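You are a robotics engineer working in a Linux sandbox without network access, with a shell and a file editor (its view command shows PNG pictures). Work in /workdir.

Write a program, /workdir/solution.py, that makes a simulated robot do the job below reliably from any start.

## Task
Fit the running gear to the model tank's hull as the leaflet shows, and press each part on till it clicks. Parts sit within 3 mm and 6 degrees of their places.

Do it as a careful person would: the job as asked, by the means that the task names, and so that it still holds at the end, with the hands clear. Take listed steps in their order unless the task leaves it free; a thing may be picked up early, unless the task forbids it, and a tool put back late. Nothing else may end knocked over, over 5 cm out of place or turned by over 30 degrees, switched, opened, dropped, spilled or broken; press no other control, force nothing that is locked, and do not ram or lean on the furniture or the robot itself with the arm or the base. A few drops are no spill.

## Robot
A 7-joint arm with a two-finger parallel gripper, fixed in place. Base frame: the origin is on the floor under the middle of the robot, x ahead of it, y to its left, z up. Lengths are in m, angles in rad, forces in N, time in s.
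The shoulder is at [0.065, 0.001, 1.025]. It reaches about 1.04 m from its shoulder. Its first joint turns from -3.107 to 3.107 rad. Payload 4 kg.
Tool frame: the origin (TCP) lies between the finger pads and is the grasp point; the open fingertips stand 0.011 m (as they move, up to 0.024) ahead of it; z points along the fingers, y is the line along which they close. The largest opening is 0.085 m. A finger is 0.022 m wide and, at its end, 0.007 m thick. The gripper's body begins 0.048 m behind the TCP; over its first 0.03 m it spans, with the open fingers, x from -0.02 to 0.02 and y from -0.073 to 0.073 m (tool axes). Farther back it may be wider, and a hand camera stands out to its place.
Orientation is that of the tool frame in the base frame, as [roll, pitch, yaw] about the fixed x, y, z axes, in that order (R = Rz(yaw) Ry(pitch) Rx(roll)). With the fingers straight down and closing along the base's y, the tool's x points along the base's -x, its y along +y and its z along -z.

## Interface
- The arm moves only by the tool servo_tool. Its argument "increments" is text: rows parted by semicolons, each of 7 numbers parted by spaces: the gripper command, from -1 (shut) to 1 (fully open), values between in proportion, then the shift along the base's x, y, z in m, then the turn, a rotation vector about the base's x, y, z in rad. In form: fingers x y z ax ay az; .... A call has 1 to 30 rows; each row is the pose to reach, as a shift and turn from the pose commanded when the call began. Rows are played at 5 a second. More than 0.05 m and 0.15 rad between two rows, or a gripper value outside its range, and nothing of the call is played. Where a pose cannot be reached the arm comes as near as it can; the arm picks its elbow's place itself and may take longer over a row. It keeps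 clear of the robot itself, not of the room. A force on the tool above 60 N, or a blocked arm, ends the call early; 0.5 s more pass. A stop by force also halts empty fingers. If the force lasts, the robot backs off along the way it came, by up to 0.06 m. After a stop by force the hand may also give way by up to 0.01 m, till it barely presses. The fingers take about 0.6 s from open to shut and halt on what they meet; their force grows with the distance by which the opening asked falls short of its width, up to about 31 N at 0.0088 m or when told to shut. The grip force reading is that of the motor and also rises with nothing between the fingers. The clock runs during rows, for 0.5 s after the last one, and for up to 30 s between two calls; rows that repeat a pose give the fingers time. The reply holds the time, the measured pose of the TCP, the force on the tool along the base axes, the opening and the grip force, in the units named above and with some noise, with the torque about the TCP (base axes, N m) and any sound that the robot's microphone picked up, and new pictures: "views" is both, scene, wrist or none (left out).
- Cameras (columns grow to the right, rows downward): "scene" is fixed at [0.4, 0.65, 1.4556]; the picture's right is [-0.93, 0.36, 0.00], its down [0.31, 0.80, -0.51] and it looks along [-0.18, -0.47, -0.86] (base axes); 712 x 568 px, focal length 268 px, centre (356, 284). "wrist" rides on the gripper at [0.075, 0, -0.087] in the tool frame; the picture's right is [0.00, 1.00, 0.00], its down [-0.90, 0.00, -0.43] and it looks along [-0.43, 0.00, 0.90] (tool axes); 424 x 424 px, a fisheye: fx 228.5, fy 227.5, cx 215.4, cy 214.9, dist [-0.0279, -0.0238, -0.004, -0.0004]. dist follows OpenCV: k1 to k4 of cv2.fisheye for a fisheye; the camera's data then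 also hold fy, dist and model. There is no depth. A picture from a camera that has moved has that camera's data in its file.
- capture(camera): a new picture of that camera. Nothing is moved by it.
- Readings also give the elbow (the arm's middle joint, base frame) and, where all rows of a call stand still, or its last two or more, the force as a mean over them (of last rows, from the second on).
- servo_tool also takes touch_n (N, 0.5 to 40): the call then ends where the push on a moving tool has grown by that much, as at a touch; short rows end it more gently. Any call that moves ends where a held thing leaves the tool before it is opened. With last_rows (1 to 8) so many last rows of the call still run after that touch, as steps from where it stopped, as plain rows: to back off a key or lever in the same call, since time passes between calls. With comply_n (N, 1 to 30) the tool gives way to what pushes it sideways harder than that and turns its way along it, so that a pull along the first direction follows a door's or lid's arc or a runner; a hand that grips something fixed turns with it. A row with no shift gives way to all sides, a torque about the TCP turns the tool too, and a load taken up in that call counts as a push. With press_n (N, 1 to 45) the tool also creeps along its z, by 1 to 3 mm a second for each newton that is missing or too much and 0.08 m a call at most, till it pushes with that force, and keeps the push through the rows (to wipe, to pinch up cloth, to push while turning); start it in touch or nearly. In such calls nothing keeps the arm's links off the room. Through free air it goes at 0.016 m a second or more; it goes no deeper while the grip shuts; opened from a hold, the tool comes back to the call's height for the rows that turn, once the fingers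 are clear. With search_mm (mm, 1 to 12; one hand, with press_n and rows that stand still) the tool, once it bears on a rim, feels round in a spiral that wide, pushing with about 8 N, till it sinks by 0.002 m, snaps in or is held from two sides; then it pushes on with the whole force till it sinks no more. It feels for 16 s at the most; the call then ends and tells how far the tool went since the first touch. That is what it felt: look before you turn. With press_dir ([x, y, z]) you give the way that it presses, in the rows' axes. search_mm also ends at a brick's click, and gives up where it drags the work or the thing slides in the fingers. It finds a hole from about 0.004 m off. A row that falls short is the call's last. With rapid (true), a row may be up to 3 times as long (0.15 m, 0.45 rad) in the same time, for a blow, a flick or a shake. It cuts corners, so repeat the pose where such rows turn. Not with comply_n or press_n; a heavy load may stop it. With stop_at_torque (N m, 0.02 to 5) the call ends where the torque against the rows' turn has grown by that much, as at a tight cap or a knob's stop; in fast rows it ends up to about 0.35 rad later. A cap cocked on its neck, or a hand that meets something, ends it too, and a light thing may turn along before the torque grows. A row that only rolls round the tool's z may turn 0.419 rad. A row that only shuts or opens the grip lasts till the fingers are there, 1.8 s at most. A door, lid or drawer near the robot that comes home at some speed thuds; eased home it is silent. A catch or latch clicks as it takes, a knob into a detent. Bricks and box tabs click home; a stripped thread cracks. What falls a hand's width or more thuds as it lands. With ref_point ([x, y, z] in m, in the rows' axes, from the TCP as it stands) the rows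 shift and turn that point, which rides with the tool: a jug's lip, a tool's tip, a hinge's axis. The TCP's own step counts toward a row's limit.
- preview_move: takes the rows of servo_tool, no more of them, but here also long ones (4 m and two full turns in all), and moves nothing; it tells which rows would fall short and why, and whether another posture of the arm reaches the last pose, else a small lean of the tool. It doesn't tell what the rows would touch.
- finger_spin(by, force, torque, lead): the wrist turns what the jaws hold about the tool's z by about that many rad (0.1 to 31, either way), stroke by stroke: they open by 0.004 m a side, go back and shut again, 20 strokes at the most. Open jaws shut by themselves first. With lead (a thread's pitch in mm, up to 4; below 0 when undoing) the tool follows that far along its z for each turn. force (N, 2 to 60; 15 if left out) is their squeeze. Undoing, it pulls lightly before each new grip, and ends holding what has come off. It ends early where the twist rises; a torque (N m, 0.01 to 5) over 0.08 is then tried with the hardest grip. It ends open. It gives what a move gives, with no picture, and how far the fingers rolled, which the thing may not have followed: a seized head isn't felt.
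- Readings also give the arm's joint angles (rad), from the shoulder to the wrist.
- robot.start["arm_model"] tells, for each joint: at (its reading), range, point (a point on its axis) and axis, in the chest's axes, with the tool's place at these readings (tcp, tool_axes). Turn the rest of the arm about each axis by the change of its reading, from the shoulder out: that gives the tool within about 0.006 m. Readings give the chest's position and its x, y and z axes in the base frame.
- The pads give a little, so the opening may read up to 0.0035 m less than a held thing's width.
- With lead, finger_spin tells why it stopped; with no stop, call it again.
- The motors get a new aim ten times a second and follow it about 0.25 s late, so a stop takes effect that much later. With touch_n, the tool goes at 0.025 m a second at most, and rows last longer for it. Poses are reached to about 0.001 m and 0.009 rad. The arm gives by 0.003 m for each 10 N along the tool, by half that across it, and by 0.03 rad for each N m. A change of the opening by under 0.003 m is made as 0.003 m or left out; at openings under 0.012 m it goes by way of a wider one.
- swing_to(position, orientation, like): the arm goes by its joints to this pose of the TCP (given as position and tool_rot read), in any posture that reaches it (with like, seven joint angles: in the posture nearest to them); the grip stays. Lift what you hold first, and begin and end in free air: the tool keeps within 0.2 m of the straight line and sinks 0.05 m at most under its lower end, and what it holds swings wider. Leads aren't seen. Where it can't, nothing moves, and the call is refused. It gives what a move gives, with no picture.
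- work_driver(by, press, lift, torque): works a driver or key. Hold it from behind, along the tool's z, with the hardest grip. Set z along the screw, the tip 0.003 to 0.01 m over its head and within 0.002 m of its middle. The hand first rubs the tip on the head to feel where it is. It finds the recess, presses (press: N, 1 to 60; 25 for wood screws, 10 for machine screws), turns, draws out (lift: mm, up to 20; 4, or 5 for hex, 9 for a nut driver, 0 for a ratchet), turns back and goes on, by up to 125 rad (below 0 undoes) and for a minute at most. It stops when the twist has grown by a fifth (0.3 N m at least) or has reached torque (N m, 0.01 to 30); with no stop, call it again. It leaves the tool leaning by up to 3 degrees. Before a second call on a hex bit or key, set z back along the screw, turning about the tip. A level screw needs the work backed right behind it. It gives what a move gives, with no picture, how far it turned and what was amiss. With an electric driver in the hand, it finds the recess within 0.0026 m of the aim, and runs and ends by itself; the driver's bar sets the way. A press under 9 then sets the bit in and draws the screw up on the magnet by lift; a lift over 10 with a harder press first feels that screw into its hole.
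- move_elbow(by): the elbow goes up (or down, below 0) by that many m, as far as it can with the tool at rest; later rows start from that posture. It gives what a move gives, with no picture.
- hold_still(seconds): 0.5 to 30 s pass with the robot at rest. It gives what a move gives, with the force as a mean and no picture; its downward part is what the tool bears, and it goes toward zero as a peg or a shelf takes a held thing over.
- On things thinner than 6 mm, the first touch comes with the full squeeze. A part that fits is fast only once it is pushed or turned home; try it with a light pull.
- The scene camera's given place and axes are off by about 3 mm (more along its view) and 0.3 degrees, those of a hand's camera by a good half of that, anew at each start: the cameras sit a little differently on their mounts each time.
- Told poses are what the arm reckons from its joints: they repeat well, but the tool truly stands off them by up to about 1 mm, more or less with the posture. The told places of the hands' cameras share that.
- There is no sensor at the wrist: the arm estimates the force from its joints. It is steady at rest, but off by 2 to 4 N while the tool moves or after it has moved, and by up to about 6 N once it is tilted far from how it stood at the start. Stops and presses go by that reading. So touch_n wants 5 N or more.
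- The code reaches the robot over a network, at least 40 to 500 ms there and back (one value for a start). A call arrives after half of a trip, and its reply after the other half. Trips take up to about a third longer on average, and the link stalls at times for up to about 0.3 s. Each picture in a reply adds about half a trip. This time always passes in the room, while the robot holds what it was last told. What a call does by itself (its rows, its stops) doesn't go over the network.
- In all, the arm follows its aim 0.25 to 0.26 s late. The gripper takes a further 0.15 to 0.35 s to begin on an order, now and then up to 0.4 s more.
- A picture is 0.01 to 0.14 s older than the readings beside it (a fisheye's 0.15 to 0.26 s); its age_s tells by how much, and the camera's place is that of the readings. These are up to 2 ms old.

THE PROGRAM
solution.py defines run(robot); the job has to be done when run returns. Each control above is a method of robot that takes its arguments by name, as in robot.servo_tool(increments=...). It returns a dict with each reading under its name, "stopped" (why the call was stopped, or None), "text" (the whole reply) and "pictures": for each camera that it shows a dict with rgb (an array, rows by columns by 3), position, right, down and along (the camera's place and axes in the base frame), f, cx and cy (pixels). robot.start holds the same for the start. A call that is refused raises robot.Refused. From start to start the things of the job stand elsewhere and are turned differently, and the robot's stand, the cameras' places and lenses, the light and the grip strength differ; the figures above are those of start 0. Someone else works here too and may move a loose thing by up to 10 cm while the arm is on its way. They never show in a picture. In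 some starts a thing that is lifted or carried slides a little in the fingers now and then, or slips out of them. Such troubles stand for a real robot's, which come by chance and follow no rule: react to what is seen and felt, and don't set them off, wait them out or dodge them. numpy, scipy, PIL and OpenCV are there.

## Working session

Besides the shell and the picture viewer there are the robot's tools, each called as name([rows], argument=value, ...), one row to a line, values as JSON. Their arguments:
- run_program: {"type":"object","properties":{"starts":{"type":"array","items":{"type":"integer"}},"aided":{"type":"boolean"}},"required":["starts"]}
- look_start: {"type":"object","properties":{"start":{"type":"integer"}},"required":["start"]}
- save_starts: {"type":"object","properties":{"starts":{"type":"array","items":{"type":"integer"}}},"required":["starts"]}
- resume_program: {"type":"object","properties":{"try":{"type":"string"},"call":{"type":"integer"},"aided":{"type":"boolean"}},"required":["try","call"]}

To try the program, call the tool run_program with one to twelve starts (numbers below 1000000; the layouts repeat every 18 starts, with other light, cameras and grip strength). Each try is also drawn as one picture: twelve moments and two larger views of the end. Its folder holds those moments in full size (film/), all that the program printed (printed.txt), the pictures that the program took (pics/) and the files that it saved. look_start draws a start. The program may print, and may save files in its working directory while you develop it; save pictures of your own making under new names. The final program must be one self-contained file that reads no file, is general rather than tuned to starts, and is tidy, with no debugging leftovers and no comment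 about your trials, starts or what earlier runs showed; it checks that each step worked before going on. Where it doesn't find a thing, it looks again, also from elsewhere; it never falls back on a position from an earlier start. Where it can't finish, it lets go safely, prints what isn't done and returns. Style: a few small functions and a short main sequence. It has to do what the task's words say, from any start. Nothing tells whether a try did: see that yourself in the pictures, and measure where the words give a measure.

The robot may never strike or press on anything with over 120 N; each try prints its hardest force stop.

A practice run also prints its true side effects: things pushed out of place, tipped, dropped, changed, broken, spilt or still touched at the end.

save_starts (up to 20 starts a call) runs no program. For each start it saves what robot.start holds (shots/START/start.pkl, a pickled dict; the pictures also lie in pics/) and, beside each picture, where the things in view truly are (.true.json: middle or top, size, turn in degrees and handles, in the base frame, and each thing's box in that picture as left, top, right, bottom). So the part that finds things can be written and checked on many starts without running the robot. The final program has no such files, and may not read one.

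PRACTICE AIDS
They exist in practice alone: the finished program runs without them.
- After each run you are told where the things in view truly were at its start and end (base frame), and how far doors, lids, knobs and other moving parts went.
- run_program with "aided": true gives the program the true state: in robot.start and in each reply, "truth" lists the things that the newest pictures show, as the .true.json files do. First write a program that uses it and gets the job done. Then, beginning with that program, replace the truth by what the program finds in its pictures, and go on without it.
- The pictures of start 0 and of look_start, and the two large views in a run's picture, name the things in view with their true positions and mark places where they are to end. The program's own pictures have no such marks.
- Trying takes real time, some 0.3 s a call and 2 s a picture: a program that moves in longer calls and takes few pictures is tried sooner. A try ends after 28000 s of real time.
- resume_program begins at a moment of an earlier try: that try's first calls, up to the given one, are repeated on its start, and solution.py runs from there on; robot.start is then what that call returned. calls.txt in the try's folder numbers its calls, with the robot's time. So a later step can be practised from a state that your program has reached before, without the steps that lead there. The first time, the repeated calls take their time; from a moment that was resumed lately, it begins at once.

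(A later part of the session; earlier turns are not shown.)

```bash
cd /workdir && sed -n 1,450p dev/main.py
```

```text
"""Fit the running gear to the model tank's hull.

Lengths are in mm and poses are 4 x 4 matrices. Most poses are in the board's frame: origin in the middle of
the mat, x along the hull toward the sprocket, y away from the robot, z up. A part's frame has its origin at
the mouth of its bore and z along the bore.
"""
from collections import namedtuple
from contextlib import suppress
from functools import partial

import cv2
import numpy as np
from numpy.linalg import inv, norm
from scipy import ndimage
from scipy.spatial.transform import Rotation


class Trouble(Exception):
    """A step did not work."""


# ---------------------------------------------------------------- geometry

X, Y, Z = np.eye(3)


def dot(first, second):
    return np.einsum("...i,...i", first, second)


def unit(vectors):
    return vectors / (norm(vectors, axis=-1, keepdims=True) + 1e-12)


def wrap(angle):
    return (angle + np.pi) % (2 * np.pi) - np.pi


def lattice(*axes):
    """All combinations of the given values, one to a row."""
    return np.stack(np.meshgrid(*axes, indexing="ij"), -1).reshape(-1, len(axes))


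def rigid(shift=(0, 0, 0), turn=(0, 0, 0)):
    """Poses from shifts and rotation vectors."""
    shift, turn = np.broadcast_arrays(shift, turn)
    pose = np.zeros((shift.size // 3, 4, 4))
    pose[:, :3, :3] = Rotation.from_rotvec(np.array(turn, float).reshape(-1, 3)).as_matrix()
    pose[:, :3, 3], pose[:, 3, 3] = shift.reshape(-1, 3), 1
    return pose.reshape(shift.shape[:-1] + (4, 4))


def turned(axis, degrees):
    return rigid(turn=np.multiply.outer(np.radians(degrees), axis))


def shifted(axis, length):
    return rigid(np.multiply.outer(length, axis))


def downward(place, heading):
    """The pose of a tool that points down, with its camera toward the heading."""
    return rigid(place) @ turned(Z, heading) @ turned(X, 180)


def righted(tool):
    return downward(tool[:3, 3], np.degrees(np.arctan2(tool[1, 0], tool[0, 0])))


def apply(pose, points):
    return points @ np.swapaxes(pose[..., :3, :3], -1, -2) + pose[..., None, :3, 3]


def tilt(pose):
    """Degrees between a pose's z axis and straight up."""
    return np.degrees(np.arccos(np.clip(pose[..., 2, 2], -1, 1)))


def maximise(score, spread, rounds, count=60):
    """The parameters with the best score, by an evolution strategy that starts at zero."""
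    random = np.random.default_rng(0)
    mean, cover = np.zeros(len(spread)), np.eye(len(spread))
    for _ in range(rounds):
        steps = random.standard_normal((count // 2, len(spread))) @ np.linalg.cholesky(cover).T
        steps = np.vstack([0 * mean, steps, -steps])
        best = steps[np.argsort(-score((mean + steps) * spread))[:count // 6]]
        mean, cover = mean + best.mean(0), 0.4 * cover + 0.6 * best.T @ best / len(best)
    return mean * spread


# A block is an upright obstacle: middle x and y, half length and breadth, rounding, top, lean toward y.

def post(place, radius, top):
    return place[0], place[1], 0, 0, radius, top, 0


def beside(points, block):
    """Level distance from a block's wall, negative inside it."""
    x, y, length, breadth, rounding, _, lean = map(float, block)
    along = np.abs(points[..., 0] - x) - length
    across = np.abs(points[..., 1] - y - lean * points[..., 2]) - breadth
    outside = np.sqrt(np.maximum(along, 0) ** 2 + np.maximum(across, 0) ** 2)
    return outside + np.minimum(np.maximum(along, across), 0) - rounding


# ---------------------------------------------------------------- the kit

# Colours as log(red / green) and log(green / blue) after white balance; DARK goes by brightness instead.
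MAT, WOOD, GREY, GREEN, YELLOW, RED, DARK = range(7)
HUES = np.float32([(-.2, -.27), (.19, .24), (.035, -.055), (-.01, .2), (.21, .42), (.62, .1)])

# A shape is a list of contour points: place, tangent, normals of the two faces that meet there, colour, sort.
CREASE, SMOOTH, PAINT = range(3)


def contour(points, outward, colour, slopes=(0, 90), sort=CREASE):
    faces = [outward * np.cos(slope) + Z * np.sin(slope) for slope in np.radians(slopes)]
    return np.hstack([points, np.cross(Z, outward), *faces, np.tile((colour, sort), (len(points), 1))])


def polygon(corners, height, colour, count):
    starts = np.insert(np.array(corners, float), 2, height, axis=1)
    sides = np.roll(starts, -1, axis=0) - starts
    points = starts[:, None] + sides[:, None] * (np.arange(count)[:, None] + 0.5) / count
    return contour(points.reshape(-1, 3), np.repeat(unit(np.cross(sides, Z)), count, axis=0), colour)


def rim(radius, height, colour, slopes=(0, 90), sort=CREASE):
    """A round contour; a negative radius makes it the edge of a hole."""
    outward = turned(Z, np.linspace(0, 360, int(10 + 2 * abs(radius)), endpoint=False))[:, :3, 0]
    return contour(outward * radius + Z * height, outward, colour, slopes, sort)


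def patch(radius, height, colour):
    return rim(radius, height, colour, (90, 90), PAINT)


def drum(radius, height, colour):
    return np.vstack([rim(radius, 0, colour, (-90, 0)), rim(radius, height, colour)])


def lobed_drum(radius, height, colour):
    body, lobe = drum(radius, height, colour), drum(7.3, height, colour)
    lobe[:, :3] += 20 * LOBE
    return np.vstack([body[body[:, :3] @ LOBE < 15], lobe[lobe[:, :3] @ LOBE > 15]])


def domed_drum(radius, height, colour):
    flanks = [rim(radius, share * height, colour, (0, 0), SMOOTH) for share in (0.25, 0.5, 0.75)]
    for flank in flanks:
        flank[:, 3:6], flank[:, 9:12] = Z, np.roll(flank[:, 6:9], 1, axis=0)
    dome = [rim(share * radius, height + rise, colour, slopes, SMOOTH)
            for share, rise, slopes in ((1, 0, (0, 50)), (0.72, 2.3, (50, 75)), (0.3, 3.3, (75, 90)))]
    return np.vstack([rim(radius, 0, colour, (-90, 0)), *flanks, *dome])


# wall: height of the round wall that is gripped; bare: how much of its foot the fingertips leave free.
Part = namedtuple("Part", "name radius wall height bare colour shape")
Seat = namedtuple("Seat", "part place pin")

LOBE = turned(Z, 168)[:3, 0]
INNER = Part("inner road wheel", 21.8, 11, 11, 1.5, RED,
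             np.vstack([drum(21.8, 11.5, DARK), patch(19.6, 11, RED), patch(3.1, 12, DARK)]))
OUTER = Part("outer road wheel", 21.8, 11, 16, 2, YELLOW,
             np.vstack([drum(21.8, 11.5, DARK), patch(19.2, 11, YELLOW)]))
IDLER = Part("idler wheel", 18.5, 11, 12, 2, GREY,
             np.vstack([drum(18.5, 11, GREY), rim(-14.7, 11, GREY), rim(-2.5, 12, GREY)]))
HOUSING = Part("final drive housing", 16.5, 9, 20, 4.5, GREEN,
               np.vstack([lobed_drum(16.2, 9, GREEN), patch(3.7, 20, GREY)]))
SPROCKET = Part("drive sprocket", 22.5, 11, 20, 1.5, GREY,
                np.vstack([drum(20.7, 11.5, GREY), patch(2.4, 20, GREY), patch(2.6, 20, GREY)]))
COVER = Part("sprocket hub cover", 10, 8.5, 12, 2, YELLOW, domed_drum(9.7, 8.7, YELLOW))

SEATS = [*(Seat(INNER, (x, 18, 96), 9) for x in (-105, -49, 7, 63)),
         *(Seat(OUTER, (x, 18, 109), 9) for x in (-77, -21, 35, 91)),
         Seat(IDLER, (-144.3, 50, 99), 9), Seat(HOUSING, (138, 53.8, 88), 5),
         Seat(SPROCKET, (138, 53.8, 99), 9), Seat(COVER, (138, 53.8, 113), 7)]

MAT_EDGE = polygon([(-330, -140), (330, -140), (330, 140), (-330, 140)], 0, MAT, 30)
HULL_EDGE = polygon([(-161, 77), (-161, 42), (-143, 20), (120, 20), (161, 46), (156, 77)], 88, YELLOW, 15)[:-15]
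RULING = np.vstack([lattice(np.arange(-320, 321, 10), np.arange(-128.5, 130, 3.1), 0),
                    lattice(np.arange(-318.5, 320, 3.1), np.arange(-130, 131, 10), 0)])
STANDS = [(48, -82), *((side * x, y) for side in (-1, 1)
                       for x, y in ((220, -12), (220, 68), (296, -4), (296, 76), (130, -82)))]
GROUND = [(0, 0, 900, 900, 0, -11, 0), (0, 0, 330, 140, 0, 0, 0), (0, 46, 120, 58, 0, 6, 0),
          (-38, -82, 9, 9, 0, 7, 0), *(post(place, 6.8, 7) for place in STANDS)]
FIXTURE = [*GROUND, *(post(place, 3, 14) for place in STANDS), post((-38, -82), 7, 13),
           (0, 49, 161, 29, 0, 88, 0), (0, 77, 161, 2, 0, 91, 0), (0, 46, 100, 52, 0, 70, 0),
           (-7, 18, 98, 0, 6, 118, 0), post((-144.5, 50), 6, 108)]
TANK = (0, 44, 160, 44, 8, 124, 0)


# ---------------------------------------------------------------- seeing

def sample(image, pixels):
    return cv2.remap(image, *pixels, cv2.INTER_LINEAR, borderMode=cv2.BORDER_REPLICATE)


def camera_pose(picture):
    pose = rigid(1000 * np.array(picture["position"]))
    pose[:3, :3] = np.transpose([picture[axis] for axis in ("right", "down", "along")])
    return pose


class View:
    """A picture with its camera's pose, as log brightness (tone) and as shares of the kit's colours."""

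    def __init__(self, picture, pose, white=0):
        self.picture, self.pose = picture, pose
        smooth = cv2.GaussianBlur(np.asarray(picture["rgb"], np.float32), (0, 0), 0.6)
        self.tone = np.log(smooth + 4) - np.float32(white)
        distance = np.square(np.diff(self.tone, axis=2)[:, :, None] + HUES).sum(3)
        near = np.exp((distance.min(2, keepdims=True) - distance) / 0.012)
        dark = np.clip(-0.4 - self.tone.max(2), 0, 0.6) / 0.6
        self.colours = np.dstack([near / near.sum(2, keepdims=True), dark]).transpose(2, 0, 1).copy()

    def pixels(self, points, poses=np.eye(4)[None]):
        """Columns and rows of points that ride on the given poses."""
        lens = self.picture
        x, y, z = np.moveaxis(apply(np.float32(inv(self.pose) @ poses), np.float32(points)), -1, 0)
        if lens.get("model") == "fisheye":
            off = np.sqrt(x * x + y * y) + 1e-6
            angle = np.minimum(np.arctan2(off, z), 1.3)
            scale = angle * np.polyval(np.float32([*lens["dist"][::-1], 1]), angle * angle) / off
        else:
            scale = 1 / np.maximum(z, 1e-3)
        return (np.float32(x * scale * lens["f"] + lens["cx"]),
                np.float32(y * scale * lens.get("fy", lens["f"]) + lens["cy"]))

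    def open_field(self, pixels):
        """Which pixels of the hand camera lie inside its circle and above the fingers."""
        right, down = pixels[0] - self.picture["cx"], pixels[1] - self.picture["cy"]
        return (np.hypot(right, down) < 200) & (down < 25)

    def match(self, shape, poses, blur=1):
        """How well a shape's contours lie on this picture's edges and colour borders, for each of its poses."""
        shape = np.float32(shape)
        points, tangent, first, second = np.hsplit(shape[:, :12], 4)
        colour, sort = shape[:, 12:].T
        ray = np.float32(inv(poses) @ self.pose)[:, None, :3, 3] - points
        length = np.sqrt(dot(ray, ray))
        facing = dot(ray, first) / length, dot(ray, second) / length
        border = (facing[0] * facing[1] < 0) | (sort == PAINT)
        across = np.cross(tangent, ray)
        stretch = np.sqrt(dot(across, across)) / length + 1e-6
        weight = stretch * np.where(sort == SMOOTH, border, np.clip(5 * np.maximum(*facing), 0, 1))
        outward = np.where(sort == PAINT, 1, np.sign(dot(across, first + second)))
        across *= (outward / stretch * np.resize((0.8, 1.2, 2), len(shape)) * blur / self.picture["f"])[..., None]
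        inside, outside = self.pixels(points - across, poses), self.pixels(points + across, poses)
        step = sample(self.tone, inside) - sample(self.tone, outside)
        score = 1 - 0.7 / (np.sqrt(dot(step, step)) + 0.7)
        for each in np.unique(colour).astype(int):
            share = self.colours[each]
            score += 0.4 * (border & (colour == each)) * (sample(share, inside) - sample(share, outside))
        return dot(score, weight) / (weight.sum(1) + 1e-6)


def match(views, shape, poses, blur=1):
    return np.mean([view.match(shape, poses, blur) for view in views], axis=0)


def level(change):
    """Poses from a shift and a turn about z."""
    return rigid(change[..., :3], change[..., 3:4] * Z)


def spot_mat(picture):
    """The blue mat's rough pose in the base frame, or None if the picture does not show it."""
    view = View(picture, camera_pose(picture))
    blue = view.tone[..., 2] - view.tone[..., 0]
    step = MAT_EDGE[:, 6:9] * np.resize((3, 10, 25), (len(MAT_EDGE), 1))

    def contrast(boards):
        inside, outside = (sample(blue, view.pixels(MAT_EDGE[:, :3] + side * step, boards)) for side in (-1, 1))
        return np.clip(inside - outside, -0.5, 0.5).mean(1)

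    places = lattice(np.arange(-800, 801, 25), np.arange(-800, 801, 25), BENCH_HEIGHT)
    boards = rigid(places[abs(norm(places[:, :2], axis=1) - 550) < 250]) @ turned(Z, np.arange(0, 180, 6))[:, None]
    board = boards.reshape(-1, 4, 4)[np.argmax([contrast(row) for row in boards])]
    board = board @ level(maximise(lambda change: contrast(board @ level(change)), (12, 12, 8, 0.04), 25))
    if board[:2, 1] @ board[:2, 3] < 0:
        board = board @ turned(Z, 180)
    return board if contrast(board[None])[0] > 0.23 else None


def white_level(view):
    """The tone midway between the mat's and the table's."""
    strips = (lattice(np.arange(-200, 201, 4), y, z) for y, z in (((-110, 120), 0), ((-165, 160), -11)))
    return np.mean([np.median(sample(view.tone, view.pixels(strip))[0], axis=0) for strip in strips], axis=0)


def ruling_match(view):
    """A function that tells how well the mat's ruled lines lie on this picture's, for poses of the board."""
    light = view.tone.mean(2)
    ridges = np.clip(light - cv2.GaussianBlur(light, (0, 0), 1.5), -0.1, 0.1)
    ridges *= ndimage.minimum_filter(view.colours[MAT] > 0.6, 7)
    lines = RULING[(sample(ridges, view.pixels(RULING))[0] != 0) & (norm(RULING - view.pose[:3, 3], axis=1) < 340)]
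    return lambda boards: sample(ridges, view.pixels(lines, boards)).mean(1) if len(lines) else 0


def calibrate(views, mount):
    """The board's offset and the camera's true pose on the tool, from views of the board and the open fingers.

    The outlines of the mat and the hull tell which ruled line is which; the ruled lines then give the fine fit.
    """
    edges, rulings = np.vstack([MAT_EDGE, HULL_EDGE]), [ruling_match(view) for view in views]

    def mounted(change):
        return mount @ rigid(change[..., 4:7], change[..., 7:])

    def score(blur, start, step):
        total = -2000 * np.square((start + step)[:, 7:]).sum(1)
        for view, ruling in zip(views, rulings):
            tools = view.pose @ inv(mounted(start + step))
            boards = tools @ mount @ inv(view.pose) @ level(start + step)
            total += view.match(edges, boards, blur) if blur else 60 * ruling(boards)
            total += sum(0.2 * view.match(PAD_EDGE, tools @ pad, max(blur, 1)) for pad in PADS)
        return total

    best = np.zeros(10)
    for blur, board, camera in ((3, 4, 0), (3, 2, 2), (1.5, 1, 1), (0, 0.7, 0.7), (0, 0.5, 0.5)):
        spread = np.repeat((board, board / 400, camera, camera / 400), (3, 1, 3, 3))
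        best += maximise(partial(score, blur, best), spread, 25, 96)
    return level(best), mounted(best)


CELL = 2
CHART = np.dstack(np.meshgrid(np.arange(-470, 471, CELL), np.arange(-220, 321, CELL), 8, indexing="ij"))


def chart(views):
    """The colours on the bench as seen from straight above, with the tank left out."""
    total, weights = 0, 1e-6
    for view in views:
        pixels, ray = view.pixels(CHART), view.pose[:3, 3] - CHART
        clear = [beside(CHART + ray * height / ray[..., 2:], TANK) > 0 for height in (0, 40, 80, 110)]
        weight = view.open_field(pixels) * np.all(clear, axis=0) * unit(ray)[..., 2] ** 16
        total, weights = total + weight * [sample(share, pixels) for share in view.colours], weights + weight
    return total / weights


def leaflet_blocks(colours):
    """Leaning blocks that hold the white leaflet behind the board."""
    paper = ndimage.minimum_filter(colours[GREY] + colours[GREEN] > 0.6, (27, 2)) & (CHART[..., 1] > 145)
    feet = [CHART[column, paper[column].argmax()] for column in range(0, len(paper), 15) if paper[column].any()]
    return [(x, y + 200, 55, 200, 0, 260, 0.45) for x, y, _ in feet]


def blobs(colours, part):
    """Places on the chart with a patch of the part's colour and size, the clearest first."""
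    distance = CELL * np.hypot(*np.mgrid[-16:17, -16:17])
    disc, ring = distance < 0.85 * part.radius, abs(distance - part.radius - 3) < 3
    share = colours[part.colour]
    score = cv2.filter2D(share, -1, disc / disc.sum() - 1.3 * ring / ring.sum())
    peaks = (score == ndimage.maximum_filter(score, 15)) & (score > 0.25)
    peaks &= (abs(CHART[..., 0]) < 440) & (CHART[..., 1] > -188) & (CHART[..., 1] < 240)
    return list(CHART[peaks][np.argsort(-score[peaks])])


def settled(part, poses):
    """The poses raised or lowered till the part just bears on what is under it."""
    foot = rim(part.radius - 0.5, 0, part.colour)[::2, :3]
    points = apply(poses, np.vstack([part.shape[:, :3], *(foot * share for share in np.arange(0.1, 1, 0.08))]))
    near = [block for block in GROUND if beside(poses[0, :3, 3], block) < 60]
    ground = np.max([np.where(beside(points, block) < 0, block[5], -99) for block in near], axis=0)
    return shifted(Z, (ground - points[..., 2]).max(-1)) @ poses


def refine(part, views, pose, blur=1):
    """The merit and pose of the nearby resting pose that fits best. Of two that fit alike, the lower wins."""
    middle = shifted(Z, part.wall / 2)

    def posed(change):
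        return settled(part, rigid(change[:, :2] @ (X, Y)) @ pose @ middle @ rigid(turn=change[:, 2:]) @ inv(middle))

    def merit(poses):
        return match(views, part.shape, poses, blur) - 0.013 / blur * (poses @ middle)[:, 2, 3]

    spread = np.multiply((1, 1, 0.07, 0.07, 0.08 * (part is HOUSING)), blur)
    best = posed(maximise(lambda change: merit(posed(change)), spread, 14 if blur == 1 else 7)[None])
    return merit(best)[0], best[0]


def recognise(part, views, place):
    """The pose in which the part fits best near a place."""
    tips = (0,) if part is HOUSING else (0, 90) if part is COVER else (0, 20)
    spin, tip = lattice(np.arange(0, 360, 45), tips).T
    seeds = rigid(place) @ turned(Z, spin) @ turned(Y, tip) @ shifted(Z, -part.wall / 2)
    rough = sorted((refine(part, views, seed, 2.5) for seed in seeds), key=lambda found: -found[0])
    finest = (refine(part, views, pose) for _, pose in rough[:16 if part is COVER else 4])
    return max(finest, key=lambda found: found[0])[1]


def shows(views, part, pose, blur=1):
    return match(views, part.shape, pose[None], blur)[0] > (0.33 if part is SPROCKET or part is COVER else 0.45)


def hull_offset(views):
    """How the hull has been shifted in its cradle, if by enough to be told."""
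    views, best = [view for view in views if view.open_field(view.pixels(HULL_EDGE[:, :3])).mean() > 0.3], np.zeros(4)
    for blur in (3, 1):
        best += maximise(lambda step: match(views, HULL_EDGE, level(best + step), blur), (blur, blur, 0, blur / 150), 14)
    if not match(views, HULL_EDGE, level(best)[None])[0] > 0.22:
        raise Trouble("the hull is not on its cradle")
    return level(best * (norm(best * (1, 1, 0, 150)) > 1.6))


def sag(view, part, pose):
    """How far below a pose a held part has slid in the fingers."""
    shifts = lattice(*2 * [np.arange(-1, 1.1, 0.5)], np.arange(-10, 0.1, 0.5))
    scores = view.match(part.shape, rigid(shifts) @ pose, blur=2) - 0.02 * np.square(shifts[:, :2]).sum(1)
    return -shifts[scores.argmax(), 2]


# ---------------------------------------------------------------- the arm

SHOULDER = np.array([62, 0, 1025])
UPPER_ARM, FOREARM, HAND = 421, 314, 310
NEAREST, FARTHEST = 262, 715
BENCH_HEIGHT = 750
CRUISE = 165
WIDEST = 85
PAD_EDGE = polygon([(-11, -16), (9, -16), (9, 9.3), (-11, 9.3)], -42.65, DARK, 12)[24:]
PADS = turned(X, 90), np.diag([1, -1, 1, 1]) @ turned(X, 90)
Posture = namedtuple("Posture", "stretch bend roll twisted")


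def fingertip(width):
    """How far the fingertips stand ahead of the tool's origin at an opening."""
    return np.interp(width, (0, 20, 44, 60, 85), (24.8, 25, 23, 20, 11.8))


class Arm:
    """The robot, moved and read in the board's frame."""

    def __init__(self, robot):
        self.robot, self.reply, self.opening = robot, robot.start, WIDEST
        self.board, self.white, self.clicked = np.eye(4), 0, False
        self.mount = inv(self.pose) @ camera_pose(self.reply["pictures"]["wrist"])

    @property
    def pose(self):
        turn = Rotation.from_euler("xyz", self.reply["tool_rot"]).as_rotvec()
        return inv(self.board) @ rigid(1000 * np.array(self.reply["position"]), turn)

    @property
    def width(self):
        return 1000 * self.reply["width"]

    def call(self, control, **arguments):
```

```bash
cd /workdir && sed -n 450,900p dev/main.py
```

```text
    def call(self, control, **arguments):
        try:
            self.reply = getattr(self.robot, control)(**arguments)
        except self.robot.Refused as refusal:
            raise Trouble(f"the robot refused a move: {refusal}") from refusal
        self.clicked |= "snap" in str(self.reply.get("heard"))

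    def posture(self, poses):
        """For tool poses with the elbow up: the wrist's distance from the shoulder, its bend, and its roll
        both without and with the twist that a sideways lean gives the forearm."""
        x, y, z, origin = np.moveaxis((self.board @ poses)[..., :3, :], -1, 0)
        wrist = origin - HAND * z - SHOULDER
        stretch, hinge = norm(wrist, axis=-1), unit(np.cross(Z, wrist))
        dip = np.arccos(np.clip((FOREARM ** 2 + stretch ** 2 - UPPER_ARM ** 2) / (2 * FOREARM * stretch), -1, 1))
        forearm = Rotation.from_rotvec(hinge * dip[..., None]).apply(unit(wrist))
        fold = np.cross(forearm, z)
        rolls = (np.arctan2(dot(x, axis), -dot(y, axis)) for axis in (hinge, fold + 0.3 * hinge))
        return Posture(stretch, np.arctan2(dot(fold, hinge), dot(forearm, z)), *rolls)

    def strain(self, poses):
        """A cost for tool poses near or beyond the arm's limits."""
        stretch, bend, roll, twisted = self.posture(poses)
        beyond = np.maximum(np.maximum(NEAREST - stretch, stretch - FARTHEST + 5), 100 * (bend - 1.85))
        wound = np.maximum(abs(roll), abs(twisted)) - 2.1
        turning = abs(roll - self.posture(self.pose).roll)
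        return 5 * beyond.clip(0) + 25 * (0.2 - bend).clip(0) + 40 * wound.clip(0) ** 2 + 0.1 * turning

    def above(self, pose):
        """The pose at cruising height over a pose, leant as far as the arm's reach asks for."""
        pose = shifted(Z, max(0, CRUISE - pose[2, 3])) @ pose
        outward = unit(np.cross(pose[:3, 3] - apply(inv(self.board), SHOULDER)[0], Z))
        leant = pose @ turned(outward @ pose[:3, :3], sorted(range(-40, 41), key=abs))
        stretch = self.posture(leant).stretch
        return leant[np.argmax((NEAREST < stretch) & (stretch < FARTHEST))]

    def path(self, goal, unwind=False):
        """Rows to a goal. With unwind the hand rolls the way round that keeps its last joint in range."""
        start = self.pose
        axis = np.cross(start[:3, 2], goal[:3, 2])
        swing = unit(axis) * np.arctan2(norm(axis), start[:3, 2] @ goal[:3, 2])
        rest = inv(rigid(turn=swing) @ start) @ goal
        roll = np.arctan2(rest[1, 0], rest[0, 0])
        if unwind:
            joint = self.reply["joint angles"][6]
            wanted = joint + wrap(self.posture(start).roll - joint) - self.posture(goal).roll
            roll = wanted + wrap(roll - wanted)
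        shift = goal[:3, 3] - start[:3, 3]
        count = 1 + int(max(norm(shift) / 40, (norm(swing) + abs(roll)) / 0.14))
        share = np.arange(1, count + 1)[:, None] / count
        poses = rigid(turn=share * swing) @ start @ rigid(turn=share * roll * Z)
        poses[:, :3, 3] = start[:3, 3] + share * shift
        return poses

    def play(self, poses, **options):
        start, poses = self.board @ self.pose, self.board @ np.array(poses)
        turns = Rotation.from_matrix(poses[:, :3, :3] @ start[:3, :3].T).as_rotvec()
        rows = np.insert(np.hstack([(poses - start)[:, :3, 3] / 1000, turns]), 0, 2 * self.opening / WIDEST - 1, 1)
        text = ";".join(" ".join(f"{value:.5f}" for value in row) for row in rows)
        self.call("servo_tool", increments=text, **options)

    def move(self, goal, unwind=False, leeway=3, **options):
        """Go straight to a goal. Where the arm is in its own way, its elbow is raised and it tries again."""
        for _ in range(5):
            rows = self.path(goal, unwind)
            self.play(rows[:30], **options)
            miss, stopped = inv(goal) @ self.pose, self.reply["stopped"]
            if norm(miss[:3, 3]) < leeway and Rotation.from_matrix(miss[:3, :3]).magnitude() < 0.04:
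                return
            if stopped and "robot's body" not in stopped:
                break
            if stopped or len(rows) <= 30:
                with suppress(Trouble):
                    self.call("move_elbow", by=0.15)
        raise Trouble(f"the hand fell short of its aim ({stopped or 'out of reach'})")

    def rise(self):
        """Go straight up to cruising height, righting the hand on the way if the arm cannot otherwise."""
        if self.pose[2, 3] < CRUISE - 9:
            try:
                self.move(self.above(self.pose), leeway=8)
            except Trouble:
                self.move(self.above(righted(self.pose)), leeway=8, touch_n=15)

    def travel(self, goal):
        """Go up, and across to the cruising pose over a goal."""
        self.rise()
        self.move(self.above(goal), unwind=True, leeway=8)

    def swing(self, goal):
        """Go by the joints into a plain posture with the elbow up."""
        pose = self.board @ goal
        bearing = np.arctan2(*(pose[:3, 3] - SHOULDER)[1::-1])
        self.call("swing_to", position=(pose[:3, 3] / 1000).tolist(), like=[float(bearing), 0.25, 0, 1.4, 0, 1.5, 0],
                  orientation=Rotation.from_matrix(pose[:3, :3]).as_euler("xyz").tolist())

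    def fingers(self, opening):
        self.opening = opening
        self.play([self.pose] * 2)

    def feel(self, goal):
        """Go toward a goal, and tell whether something held the hand back."""
        self.play(self.path(goal), touch_n=8)
        return bool(self.reply["stopped"])

    def press(self, force, **options):
        """Press straight down, unless the click has come already."""
        if not self.clicked:
            self.play([self.pose] * 7, press_n=force, press_dir=[0, 0, -1], **options)

    def look(self):
        self.play([self.pose] * 2, views="wrist")
        return View(self.reply["pictures"]["wrist"], self.pose @ self.mount, self.white)


# ---------------------------------------------------------------- planning

def hand_points(*widths):
    """Points on the hand's outside in the tool's frame, with the fingers at the given openings."""
    sections = ((0, 11, 7), (8, 11, 10), (18, 11, 15), (28, 14, 23), (38, 20, 30))
    half = [lattice(np.linspace(-breadth, breadth, 5), (width / 2, width / 2 + thick), fingertip(width) - back)
            for width in widths for back, breadth, thick in sections]
    half += [lattice((-20, 0, 20), np.linspace(15, 63 + max(widths) / 8, 4), (-40, -78)),
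             lattice((-62, -45, 62, 82, 102), (0, 17), (-80, -120)), lattice((60, 92), (0, 45), -150)]
    body = [rim(46, z, DARK)[::3, :3] for z in (-85, -120, -170, -230, -300)]
    return np.float32(np.vstack([*half, np.vstack(half) * (1, -1, 1), *body]))


def overlap(poses, points, blocks):
    """How deep the hand comes into the blocks' margins, for each pose. The margins widen up from the fingertips."""
    margin = np.minimum(1 + 0.07 * (points[:, 2].max() - points[:, 2]), 6)
    placed = apply(np.float32(poses), points)
    gaps = [(np.maximum(beside(placed, block) - 1.5, placed[..., 2] - block[5]) - margin).min(1) for block in blocks]
    return np.maximum(-np.min(gaps, axis=0), 0)


def choose(arm, bench, poses, cost, points):
    """Index of the cheapest tool pose that is within reach and clear of all things, or None."""
    lean = 180 - tilt(poses)
    cost = cost + arm.strain(poses) + 0.03 * lean + 10 * (lean - 52).clip(0)
    for snag in bench.snags:
        alike = np.exp(-2 * np.square(poses - snag)[:, :3, :3].sum((1, 2)))
        cost += 12 * alike * (norm((poses - snag)[:, :2, 3], axis=1) < 50)
    order, blocks, best, least = np.argsort(cost), bench.blocks(), None, 100
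    for batch in np.array_split(order, 1 + len(order) // 200):
        if cost[batch[0]] >= least:
            break
        depth = overlap(poses[batch], points, blocks)
        total = cost[batch] + np.where(depth < 2, 8 * depth, np.inf)
        if total.min() < least:
            best, least = batch[total.argmin()], total.min()
    return best


def grips(part):
    """Tool poses in a part's frame that pinch it across its round wall, and their costs."""
    pitches = np.r_[3:15:3, 16:150:5]
    spin, pitch, slack, slide = lattice(np.arange(0, 360, 10), np.r_[0, pitches, -pitches],
                                        (0, 1, 2, 3, 4), (0, -5, 5)).T
    bite = np.interp(abs(pitch), (20, 60), (part.wall / 2 - part.bare, 5)) - slack
    poses = (shifted(Z, part.wall / 2) @ turned(Z, spin) @ turned(Y, pitch) @ turned(X, 180)
             @ shifted(X, slide) @ shifted(Z, bite - fingertip(2 * part.radius)))
    cost = 0.25 * abs(pitch) + 0.5 * slack ** 2 + 0.5 * abs(slide)
    if part is HOUSING:
        cost += np.where(abs(poses[:, :3, 1] @ LOBE) > 0.48, np.inf, 2 * abs(poses[:, :3, 1] @ LOBE))
    return poses, cost


def set_downs(part, hold, spots):
    """Tool poses that bring a held part down on one of the spots, and their costs."""
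    spot, spin, lean, drop = lattice(range(len(spots)), range(0, 360, 20), range(-51, 52, 3), (0, 2, 4, 7)).T
    poses = turned(Z, spin) @ turned(Y, lean) @ turned(X, 180)
    outline = apply(poses @ hold, part.shape[::4, :3])
    poses[:, :2, 3] = spots[spot, :2] - outline[..., :2].mean(1)
    poses[:, 2, 3] = drop - outline[..., 2].min(1)
    return poses, 0.2 * tilt(poses @ hold) + 0.6 * drop + 0.1 * spot


# ---------------------------------------------------------------- the job

class Bench:
    """What is known: the hull's pose, the filled seats, the loose parts, the leaflet, where the hand snagged."""

    def __init__(self):
        self.hull, self.fitted, self.loose, self.leaflet, self.snags = np.eye(4), [], [], [], []

    def note(self, views):
        colours = chart(views)
        self.hull, self.leaflet = hull_offset(views), leaflet_blocks(colours)
        wanted = {seat.part.name: seat.part for seat in SEATS[len(self.fitted):]}
        self.loose = [(part, place) for part in wanted.values() for place in blobs(colours, part)
                      if all(beside(place, block) > 0 for block in self.leaflet)]

    def forget(self, pose):
        self.loose = [(part, place) for part, place in self.loose if norm(place[:2] - pose[:2, 3]) > 24]

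    def blocks(self):
        wheels = [post(place, part.radius, place[2] + part.wall) for part, place, _ in self.fitted]
        hubs = [post(place, 6, place[2] + part.height) for part, place, _ in self.fitted]
        loose = [post(place, norm(part.shape[:, :2], axis=1).max() + 3, 24) for part, place in self.loose]
        return FIXTURE + self.leaflet + wheels + hubs + loose

    def free_spots(self, near):
        """Roomy places on the mat, the handiest first."""
        spots = lattice(np.arange(-280, 281, 10), np.arange(-110, 101, 10), 0)
        room = np.min([beside(spots, block) for block in self.blocks() if block[5] > 0], axis=0)
        room = np.minimum(np.minimum(room, 42), beside(spots, TANK) - 40)
        return spots[np.argsort(norm(spots - near, axis=1) / 100 - room)[:24:4]]


def find_board(arm):
    """Find the mat in the scene picture, or else by looking round, and look at it from above."""
    guesses = [turned(Z, bearing) @ rigid((0, 500, BENCH_HEIGHT)) for bearing in (-90, -45, -135, 0, -180)]
    for guess in (spot_mat(arm.reply["pictures"]["scene"]), *guesses):
        if guess is not None:
            arm.board = guess
            arm.swing(downward((0, -75, 350), 90))
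            picture = arm.look().picture
            board = spot_mat(picture)
            if board is not None:
                arm.board = board
                arm.white = white_level(View(picture, arm.pose @ arm.mount))
                return
    raise Trouble("the mat is nowhere in sight")


def look_from(arm, stations):
    """Views from cruising height, one for each x, y and heading, or from as near as the arm gets."""
    arm.rise()
    arm.opening, views = WIDEST, []
    for x, y, heading in stations:
        with suppress(Trouble):
            arm.travel(downward((x, y, CRUISE), heading))
        views.append(arm.look())
    return views


def survey(arm, wide=False):
    xs, ys = ((-310, -130, 50, 230, 390), (120, -130)) if wide else ((-220, -40, 140, 320), (100, -90))
    return look_from(arm, [(x, ys[0], 180) for x in xs] + [(-x, ys[1], 0) for x in xs])


def take_stock(arm, bench):
    views = survey(arm)
    offset, mount = calibrate(views, arm.mount)
    for view in views:
        view.pose = inv(offset) @ view.pose @ inv(arm.mount) @ mount
    arm.board, arm.mount = arm.board @ offset, mount
    bench.note(views)


def inspect(arm, place):
    """Three views of a place from different sides."""
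    heading = 0 if arm.pose[0, 0] > 0 else 180
    stations = place + apply(turned(Z, heading), np.array([(35, 0, 0), (-125, 100, 0), (-125, -100, 0)]))
    low, high = -210, 135
    if abs(place[0]) < 230:
        low, high = (low, -20) if place[1] < 0 else (80, high) if place[1] > 90 else (low, high)
    return look_from(arm, [(x, np.clip(y, low, high), heading) for x, y, _ in stations])


def locate(arm, bench, part):
    """The pose of a loose part of this kind, with the views that show it."""
    for search in range(3):
        if search:
            bench.note(survey(arm, wide=search > 1))
        for place in [place for kind, place in bench.loose if kind is part][:5]:
            views = inspect(arm, place)
            pose = recognise(part, views, place)
            if shows(views, part, pose):
                bench.forget(pose)
                return pose, views
    raise Trouble("it is nowhere in sight")


def holds(arm, part):
    return arm.opening == 0 and abs(arm.width - 2 * part.radius) < 3.5


def reach_for(arm, bench, part, pose):
    """Bring the open hand near a part. Gives the grip that is planned, in the part's frame."""
    options, cost = grips(part)
    arm.opening = 2 * part.radius + 11
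    best = choose(arm, bench, pose @ options, cost, hand_points(2 * part.radius, arm.opening))
    if best is None:
        raise Trouble("there is no room to grip it")
    approach = pose @ options[best] @ shifted(Z, -24)
    arm.travel(approach)
    arm.move(approach, touch_n=12)
    return options[best]


def pick(arm, bench, part):
    """Grip a loose part. Gives its pose in the tool's frame."""
    pose, views = locate(arm, bench, part)
    for _ in range(2):
        grip = reach_for(arm, bench, part, pose)
        views += [arm.look()] * 2
        guess, pose = pose, refine(part, views, pose)[1]
        if not shows(views[-1:], part, pose, blur=3):
            raise Trouble("it has moved")
        if tilt(inv(guess) @ pose) < 8:
            break
    arm.move(pose @ grip, touch_n=8)
    arm.fingers(0)
    if not holds(arm, part):
        raise Trouble("the fingers missed it")
    hold = inv(arm.pose) @ pose
    return shifted(Y, -hold[1, 3]) @ hold


def let_go(arm):
    arm.fingers(min(arm.width + 8, WIDEST))


def lay_down(arm, bench, part, hold):
    """Put a held part on the mat, as flat as the hand can."""
    poses, cost = set_downs(part, hold, bench.free_spots(arm.pose[:3, 3]))
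    best = choose(arm, bench, poses, cost, hand_points(2 * part.radius, 2 * part.radius + 8))
    if best is None:
        raise Trouble("there is no room to put it down")
    arm.travel(poses[best])
    arm.move(poses[best], leeway=9, touch_n=8)
    let_go(arm)
    bench.loose.insert(0, (part, (poses[best] @ hold)[:3, 3]))


def seating(arm, bench, seat, hold):
    """The tool's pose that puts a held part on its seat, or None if it needs a better grip."""
    part = seat.part
    poses = bench.hull @ rigid(seat.place) @ turned(Z, np.arange(0, 1 if part is HOUSING else 360, 5)) @ inv(hold)
    best = choose(arm, bench, poses, 3 * abs(poses[:, 1, 0]), hand_points(2 * part.radius, 2 * part.radius + 8))
    return None if best is None or tilt(hold) < 166 else poses[best]


def put_on(arm, seat, hold, goal):
    """Carry a held part to its pin and slide it on, feeling round for the pin if it does not enter at once."""
    arm.travel(goal)
    arm.move(shifted(Z, seat.pin + 12) @ goal)
    view = arm.look()
    if not holds(arm, seat.part):
        raise Trouble("it has slipped out")
    goal = shifted(Z, sag(view, seat.part, arm.pose @ hold)) @ goal
    arm.clicked = False
    arm.feel(goal)
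    for options in ({}, {"search_mm": 4}):
        if (arm.pose - goal)[2, 3] > 3.8:
            arm.press(12, **options)
    if (arm.pose - goal)[2, 3] > 3.8 and not arm.clicked:
        raise Trouble("it does not find its pin")


def push_from_above(arm, part, pose):
    """Press on a part's face with both fingertips, one on each side of its hub."""
    arm.rise()
    arm.opening = max(2 * part.radius - 20, 1)
    touch = righted(arm.pose)
    touch[:3, 3] = pose[:3, 3] + Z * (part.wall + fingertip(arm.opening))
    arm.travel(touch)
    arm.feel(touch)
    for force in (24, 36):
        arm.press(force)
    arm.rise()


def press_home(arm, part, hold):
    """Press the part that is held on its pin till it clicks, or else till it holds against a light pull."""
    grip = arm.pose
    arm.press(22)
    let_go(arm)
    if not arm.clicked:
        push_from_above(arm, part, grip @ hold)
    if not arm.clicked:
        arm.fingers(2 * part.radius + 8)
        arm.move(grip, touch_n=8)
        arm.fingers(0)
        if not arm.feel(shifted(Z, 12) @ grip):
            raise Trouble("it does not click")
        let_go(arm)


def fit(arm, bench, seat):
    """Fill a seat. A part that is held askew or does not go on is laid on the mat and gripped anew."""
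    part, hold, bench.snags = seat.part, None, []
    for tries_left in reversed(range(10)):
        try:
            if hold is not None and holds(arm, part):
                lay_down(arm, bench, part, hold)
            if not tries_left:
                break
            hold = pick(arm, bench, part)
            goal = seating(arm, bench, seat, hold)
            if goal is not None:
                put_on(arm, seat, hold, goal)
                press_home(arm, part, hold)
                return bench.fitted.append(seat)
        except Trouble as trouble:
            print(f"{part.name}: {trouble}")
            bench.snags.append(arm.pose)
            if not holds(arm, part):
                let_go(arm)
                bench.loose = []
    raise Trouble(f"the {part.name} would not go on")


def stand_clear(arm):
    """Lower what is still held till it bears, let go, and raise the hand."""
    with suppress(Trouble):
        if arm.opening == 0:
            arm.feel(shifted(Z, 10 - arm.pose[2, 3]) @ arm.pose)
            let_go(arm)
        arm.rise()
        arm.move(arm.above(shifted(Z, 60) @ arm.pose))


def run(robot):
    arm, bench = Arm(robot), Bench()
    try:
        find_board(arm)
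        take_stock(arm, bench)
        for seat in SEATS:
            fit(arm, bench, seat)
    except Trouble as trouble:
        print(f"Stopped: {trouble}. Not fitted:", ", ".join(seat.part.name for seat in SEATS[len(bench.fitted):]))
    stand_clear(arm)
```

```bash
cd /workdir && cat dev/rec.py dev/mk.sh dev/ed.py dev/lg dev/rl.py dev/state.py; cat /tmp/t.py; diff <(cat dev/main.py dev/rec.py) solution.py | head -120
```

```text
# ---- dev recorder
import pickle as _pk, time as _tm, traceback as _tb
np.set_printoptions(suppress=True, precision=1, linewidth=200)
_S = {'n': 0, 'arm': None, 'truth': None, 'where': []}
def _log(*a):
    with open('log.txt', 'a') as f: print(*a, file=f)
def _ps(P): return '%s t%.0f>%.0f h%.0f' % (P[:3, 3], min(tilt(P), 180 - tilt(P)), np.degrees(np.arctan2(*(P[1::-1, 2] * np.sign(P[2, 2])))), np.degrees(np.arctan2(P[1, 0], P[0, 0])))
def _true(name, P, frame=np.eye(4)):
    a = _S['arm']; T = [t for t in _S['truth'] or [] if t['name'] == name]
    if not T: return ''
    c = apply(inv(a.board), np.array([t['centre'] for t in T]) * 1000); k = norm(c - P[:3, 3], axis=1).argmin()
    return 'TRUE %s t%s yaw%.0f' % (apply(inv(frame), c)[k], T[k]['tilt'], np.degrees(wrap(np.radians(T[k]['yaw']) - np.arctan2(a.board[1, 0], a.board[0, 0]))))
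_call = Arm.call
def _rcall(self, control, **k):
    _S['arm'] = self; _call(self, control, **k); _S['n'] += 1; r = self.reply
    _log('   #%d %.0fs %s %s w%.1f/%.0f f%s %s' % (_S['n'], r['clock'], control[:5], _ps(self.pose), self.width, r['gripper_force'], np.array(r['ft_force']), ' '.join(x for x in k if x != 'increments')), r['stopped'] or '', r.get('heard') or '', r.get('the tool went since the first touch') or '', 'q', np.array(r['joint angles'])[[2, 5, 6]])
    if r.get('pictures'):
        _S['truth'] = r.get('truth')
        _pk.dump(dict(pic=r['pictures']['wrist'], pose=self.pose, board=self.board, mount=self.mount, white=self.white, truth=r.get('truth'), width=self.width, where=list(_S['where'])), open('%04d.pkl' % _S['n'], 'wb'))
Arm.call = _rcall
def _trace(name, show):
    f = globals().get(name)
    def g(*a, **k):
        t = _tm.process_time(); _S['where'].append(name + ''.join(':' + (x.part if isinstance(x, Seat) else x).name.split()[0] for x in a if isinstance(x, (Part, Seat))))
        try: r = f(*a, **k)
        except Trouble as e: _log(name, 'TROUBLE', e); raise
        finally: _S['where'].pop()
        if show: _log(name, '(%.1f)' % (_tm.process_time() - t), show(r, *a))
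        return r
    if f: globals()[name] = g
def _mid(p, P): return P @ rigid((-5.3 * (p is HOUSING), 0, p.height / 2))
_trace('recognise', lambda r, p, v, x: '%s %s s%.2f %s' % (p.name, _ps(_mid(p, r)), match(v, p.shape, r[None])[0], _true(p.name, r)))
_trace('shows', lambda r, v, p, P: '%s %s s%.2f %.2f' % (r, _ps(_mid(p, P)), match(v, p.shape, P[None])[0], match(v, p.shape, P[None], 3)[0]))
_trace('choose', lambda r, a, b, P, c, pts: None if r is None else '%s cost %.1f strain %.1f overlap %.1f' % (_ps(P[r]), c[r], a.strain(P[r]), overlap(P[r][None], pts, b.blocks())[0]))
_trace('pick', lambda r, a, b, p: 'hold %s' % ('' if r is None else _ps(r)))
_trace('take_stock', lambda r, a, b: '%s mount %s' % (_ps(a.board), a.mount[:3, 3]))
for _n in ('put_on', 'press_home', 'push_from_above', 'sag', 'lay_down', 'fit', 'find_board'): _trace(_n, lambda r, *a: r)
_trace('hull_offset', lambda r, v: _ps(r))
for _n in ('survey', 'inspect'): _trace(_n, None)
_run = run
def run(robot):
    try: _run(robot)
    except Exception: _log(_tb.format_exc()); print(_tb.format_exc()[-600:])
    print('clock', _S['arm'].reply['clock'], 'calls', _S['n'])
cd /workdir; cat dev/main.py dev/rec.py "$@" > solution.py; python -c "import solution"
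class E:
    def __enter__(s): s.s=open('/workdir/dev/main.py').read(); return s
    def __exit__(s,t,*a):
        if t is None: open('/workdir/dev/main.py','w').write(s.s)
    def rep(s,a,b):
        assert s.s.count(a)==1,(s.s.count(a),a); s.s=s.s.replace(a,b)
    def block(s,start,new,indent=''):
        """replace the def/class that begins with `start`"""
        import re
        assert s.s.count('\n'+indent+start)==1,(s.s.count('\n'+indent+start),start)
        i=s.s.index('\n'+indent+start)+1
        m=re.compile(r'\n\n+(?= {0,%d}\S)'%len(indent)).search(s.s,i); j=m.start() if m else len(s.s.rstrip())
        s.s=s.s[:i]+new.strip('\n')+s.s[j:]
#!/bin/sh
# lg dir from to : compact log between call numbers
awk -v a=$2 -v b=$3 '/^   #/{n=substr($1,2)+0} n>=a&&n<=b' /workdir/runs/$1/log.txt | sed 's/press_n search_mm press_dir/SEARCH/; s/press_n press_dir/PRESS/; s/  */ /g; s/; the commanded pose.*\(one\|got\)//; s/the force on the tool changed by as much as was asked/touch/; s/ servo//; s/\[ /[/g; s/ \]/]/g' | cut -c1-190
import sys,glob,pickle,re
sys.path.insert(0,'/workdir/dev')
from main import *
from mont import mont
A=np.array
np.set_printoptions(suppress=True,precision=1,linewidth=200)
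PARTS={s.part.name.split()[0]:s.part for s in SEATS}
def recs(d):
    for f in sorted(glob.glob(d+'/[0-9]*.pkl')):
        r=pickle.load(open(f,'rb')); r['n']=int(f[-8:-4]); yield r
def rec(d,n): return pickle.load(open('%s/%04d.pkl'%(d,n),'rb'))
def view(r): return View(r['pic'],r['pose']@r['mount'],r['white'])
def true(r,name,near):
    T=[t for t in r['truth'] or [] if t['name']==name]
    if not T: return None
    c=apply(inv(r['board']),A([t['centre'] for t in T])*1000); k=norm(c-near,axis=1).argmin()
    return c[k],T[k]['tilt'],np.degrees(wrap(np.radians(T[k]['yaw'])-np.arctan2(r['board'][1,0],r['board'][0,0])))
def crop(v,at,over=(),half=34,size=280,text='',gamma=.7):
    c=v.pixels(A([at])); cx,cy=float(c[0][0,0]),float(c[1][0,0])
    s=size/(2*half*v.picture['f']/norm(v.pose[:3,3]-at)); W=np.array([[s,0,size/2-s*cx],[0,s,size/2-s*cy]])
    im=cv2.warpAffine(v.picture['rgb'][...,::-1].copy(),W,(size,size),flags=cv2.INTER_CUBIC); im=(255*(im/255)**gamma).astype(np.uint8)
    for (shape,pose),col in zip(over,((0,255,0),(255,0,255),(0,0,255))):
        ray=(inv(pose)@v.pose)[:3,3]-shape[:,:3]; a,b=(ray*shape[:,6:9]).sum(1)>0,(ray*shape[:,9:12]).sum(1)>0
        u=v.pixels(shape[np.where(shape[:,13]==SMOOTH,a!=b,a|b),:3],pose[None])
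        for x,y in zip(u[0][0],u[1][0]):
            q=W@[x,y,1]; cv2.circle(im,(int(q[0]*4),int(q[1]*4)),3,col,-1,cv2.LINE_AA,2)
    cv2.putText(im,text,(3,14),0,0.45,(255,255,255),1,cv2.LINE_AA)
    return im
import sys,pickle
r=pickle.load(open('/workdir/runs/%s/%04d.pkl'%(sys.argv[1],int(sys.argv[2])),'rb'))
print('''
def _arm(robot):
    a = Arm.__new__(Arm); a.robot, a.reply, a.clicked = robot, robot.start, False
    a.board, a.mount, a.white = np.array(%r), np.array(%r), np.array(%r)
    a.opening = a.width; _S['arm'] = a
    return a
'''%(r['board'].tolist(),r['mount'].tolist(),r['white'].tolist()))
from rl import *
last=None
for r in recs(sys.argv[1]):
    t=true(r,sys.argv[2],0)
    if t and r['n']>20 and (last is None or norm(t[0]-last[0])>2): print(r['n'],r['where'][-1:],t[0],t[1],round(t[2])); last=t
919a920,942
> 
> def _arm(robot):
>     a = Arm.__new__(Arm); a.robot, a.reply, a.clicked = robot, robot.start, False
>     a.board, a.mount, a.white = np.array([[0.7075859181194915, 0.7066273193692673, 0.0, 370.86595981980366], [-0.7066273193692673, 0.7075859181194916, 0.0, 441.5355766307348], [0.0, 0.0, 1.0, 750.457522602946], [0.0, 0.0, 0.0, 1.0]]), np.array([[0.0018071779114588028, -0.9040878540692546, -0.42733491791285105, 74.48115908290856], [0.9999814972383896, -0.0009273745369280485, 0.006357016031816096, -0.40152418651685196], [-0.006221485849848861, -0.42733593214497095, 0.9040683889402297, -89.68452428514344], [0.0, 0.0, 0.0, 1.0]]), np.array([4.828285217285156, 4.873298645019531, 4.845293045043945])
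>     a.opening = a.width; _S['arm'] = a
>     return a
> 
> def run(robot):
>     a = _arm(robot)
>     g = rigid((48.0, -81.6, 26)) @ downward((0, 0, 0), -150)
>     a.move(g, touch_n=8); a.move(g); a.fingers(0)
>     def rep(n):
>         h = a.reply.get('heard'); a.look()
>         print(n, a.reply['clock'], a.pose[:3, 3], a.board[:3, :3].T @ a.reply['ft_force'], h, [(t['foot_top_z'], t['centre'][2], t['tilt'], t['yaw']) for t in a.reply['truth'] if 'idler' in t['name'] or 'board' in t['name']])
>     rep('grip')
>     a.play([shifted(Z, 5) @ a.pose] * 3); rep('pull')
>     for k in range(3):
>         a.call('hold_still', seconds=6); rep('wait')
>     for k in range(3):
>         p = a.pose
>         a.play([p @ turned(Z, 7 * s) for s in (1, 2, 3, 4, 5, 6, 5, 4, 3, 2, 1, 0, -1, -2, -3, -4, -5, -6, -5, -4, -3, -2, -1, 0)]); rep('twist')
>         a.play([shifted(Z, (16 + a.reply['ft_force'][2]) * .3) @ a.pose] * 3); rep('pull')
>     print(a.feel(shifted(Z, 15) @ a.pose)); rep('end')
```

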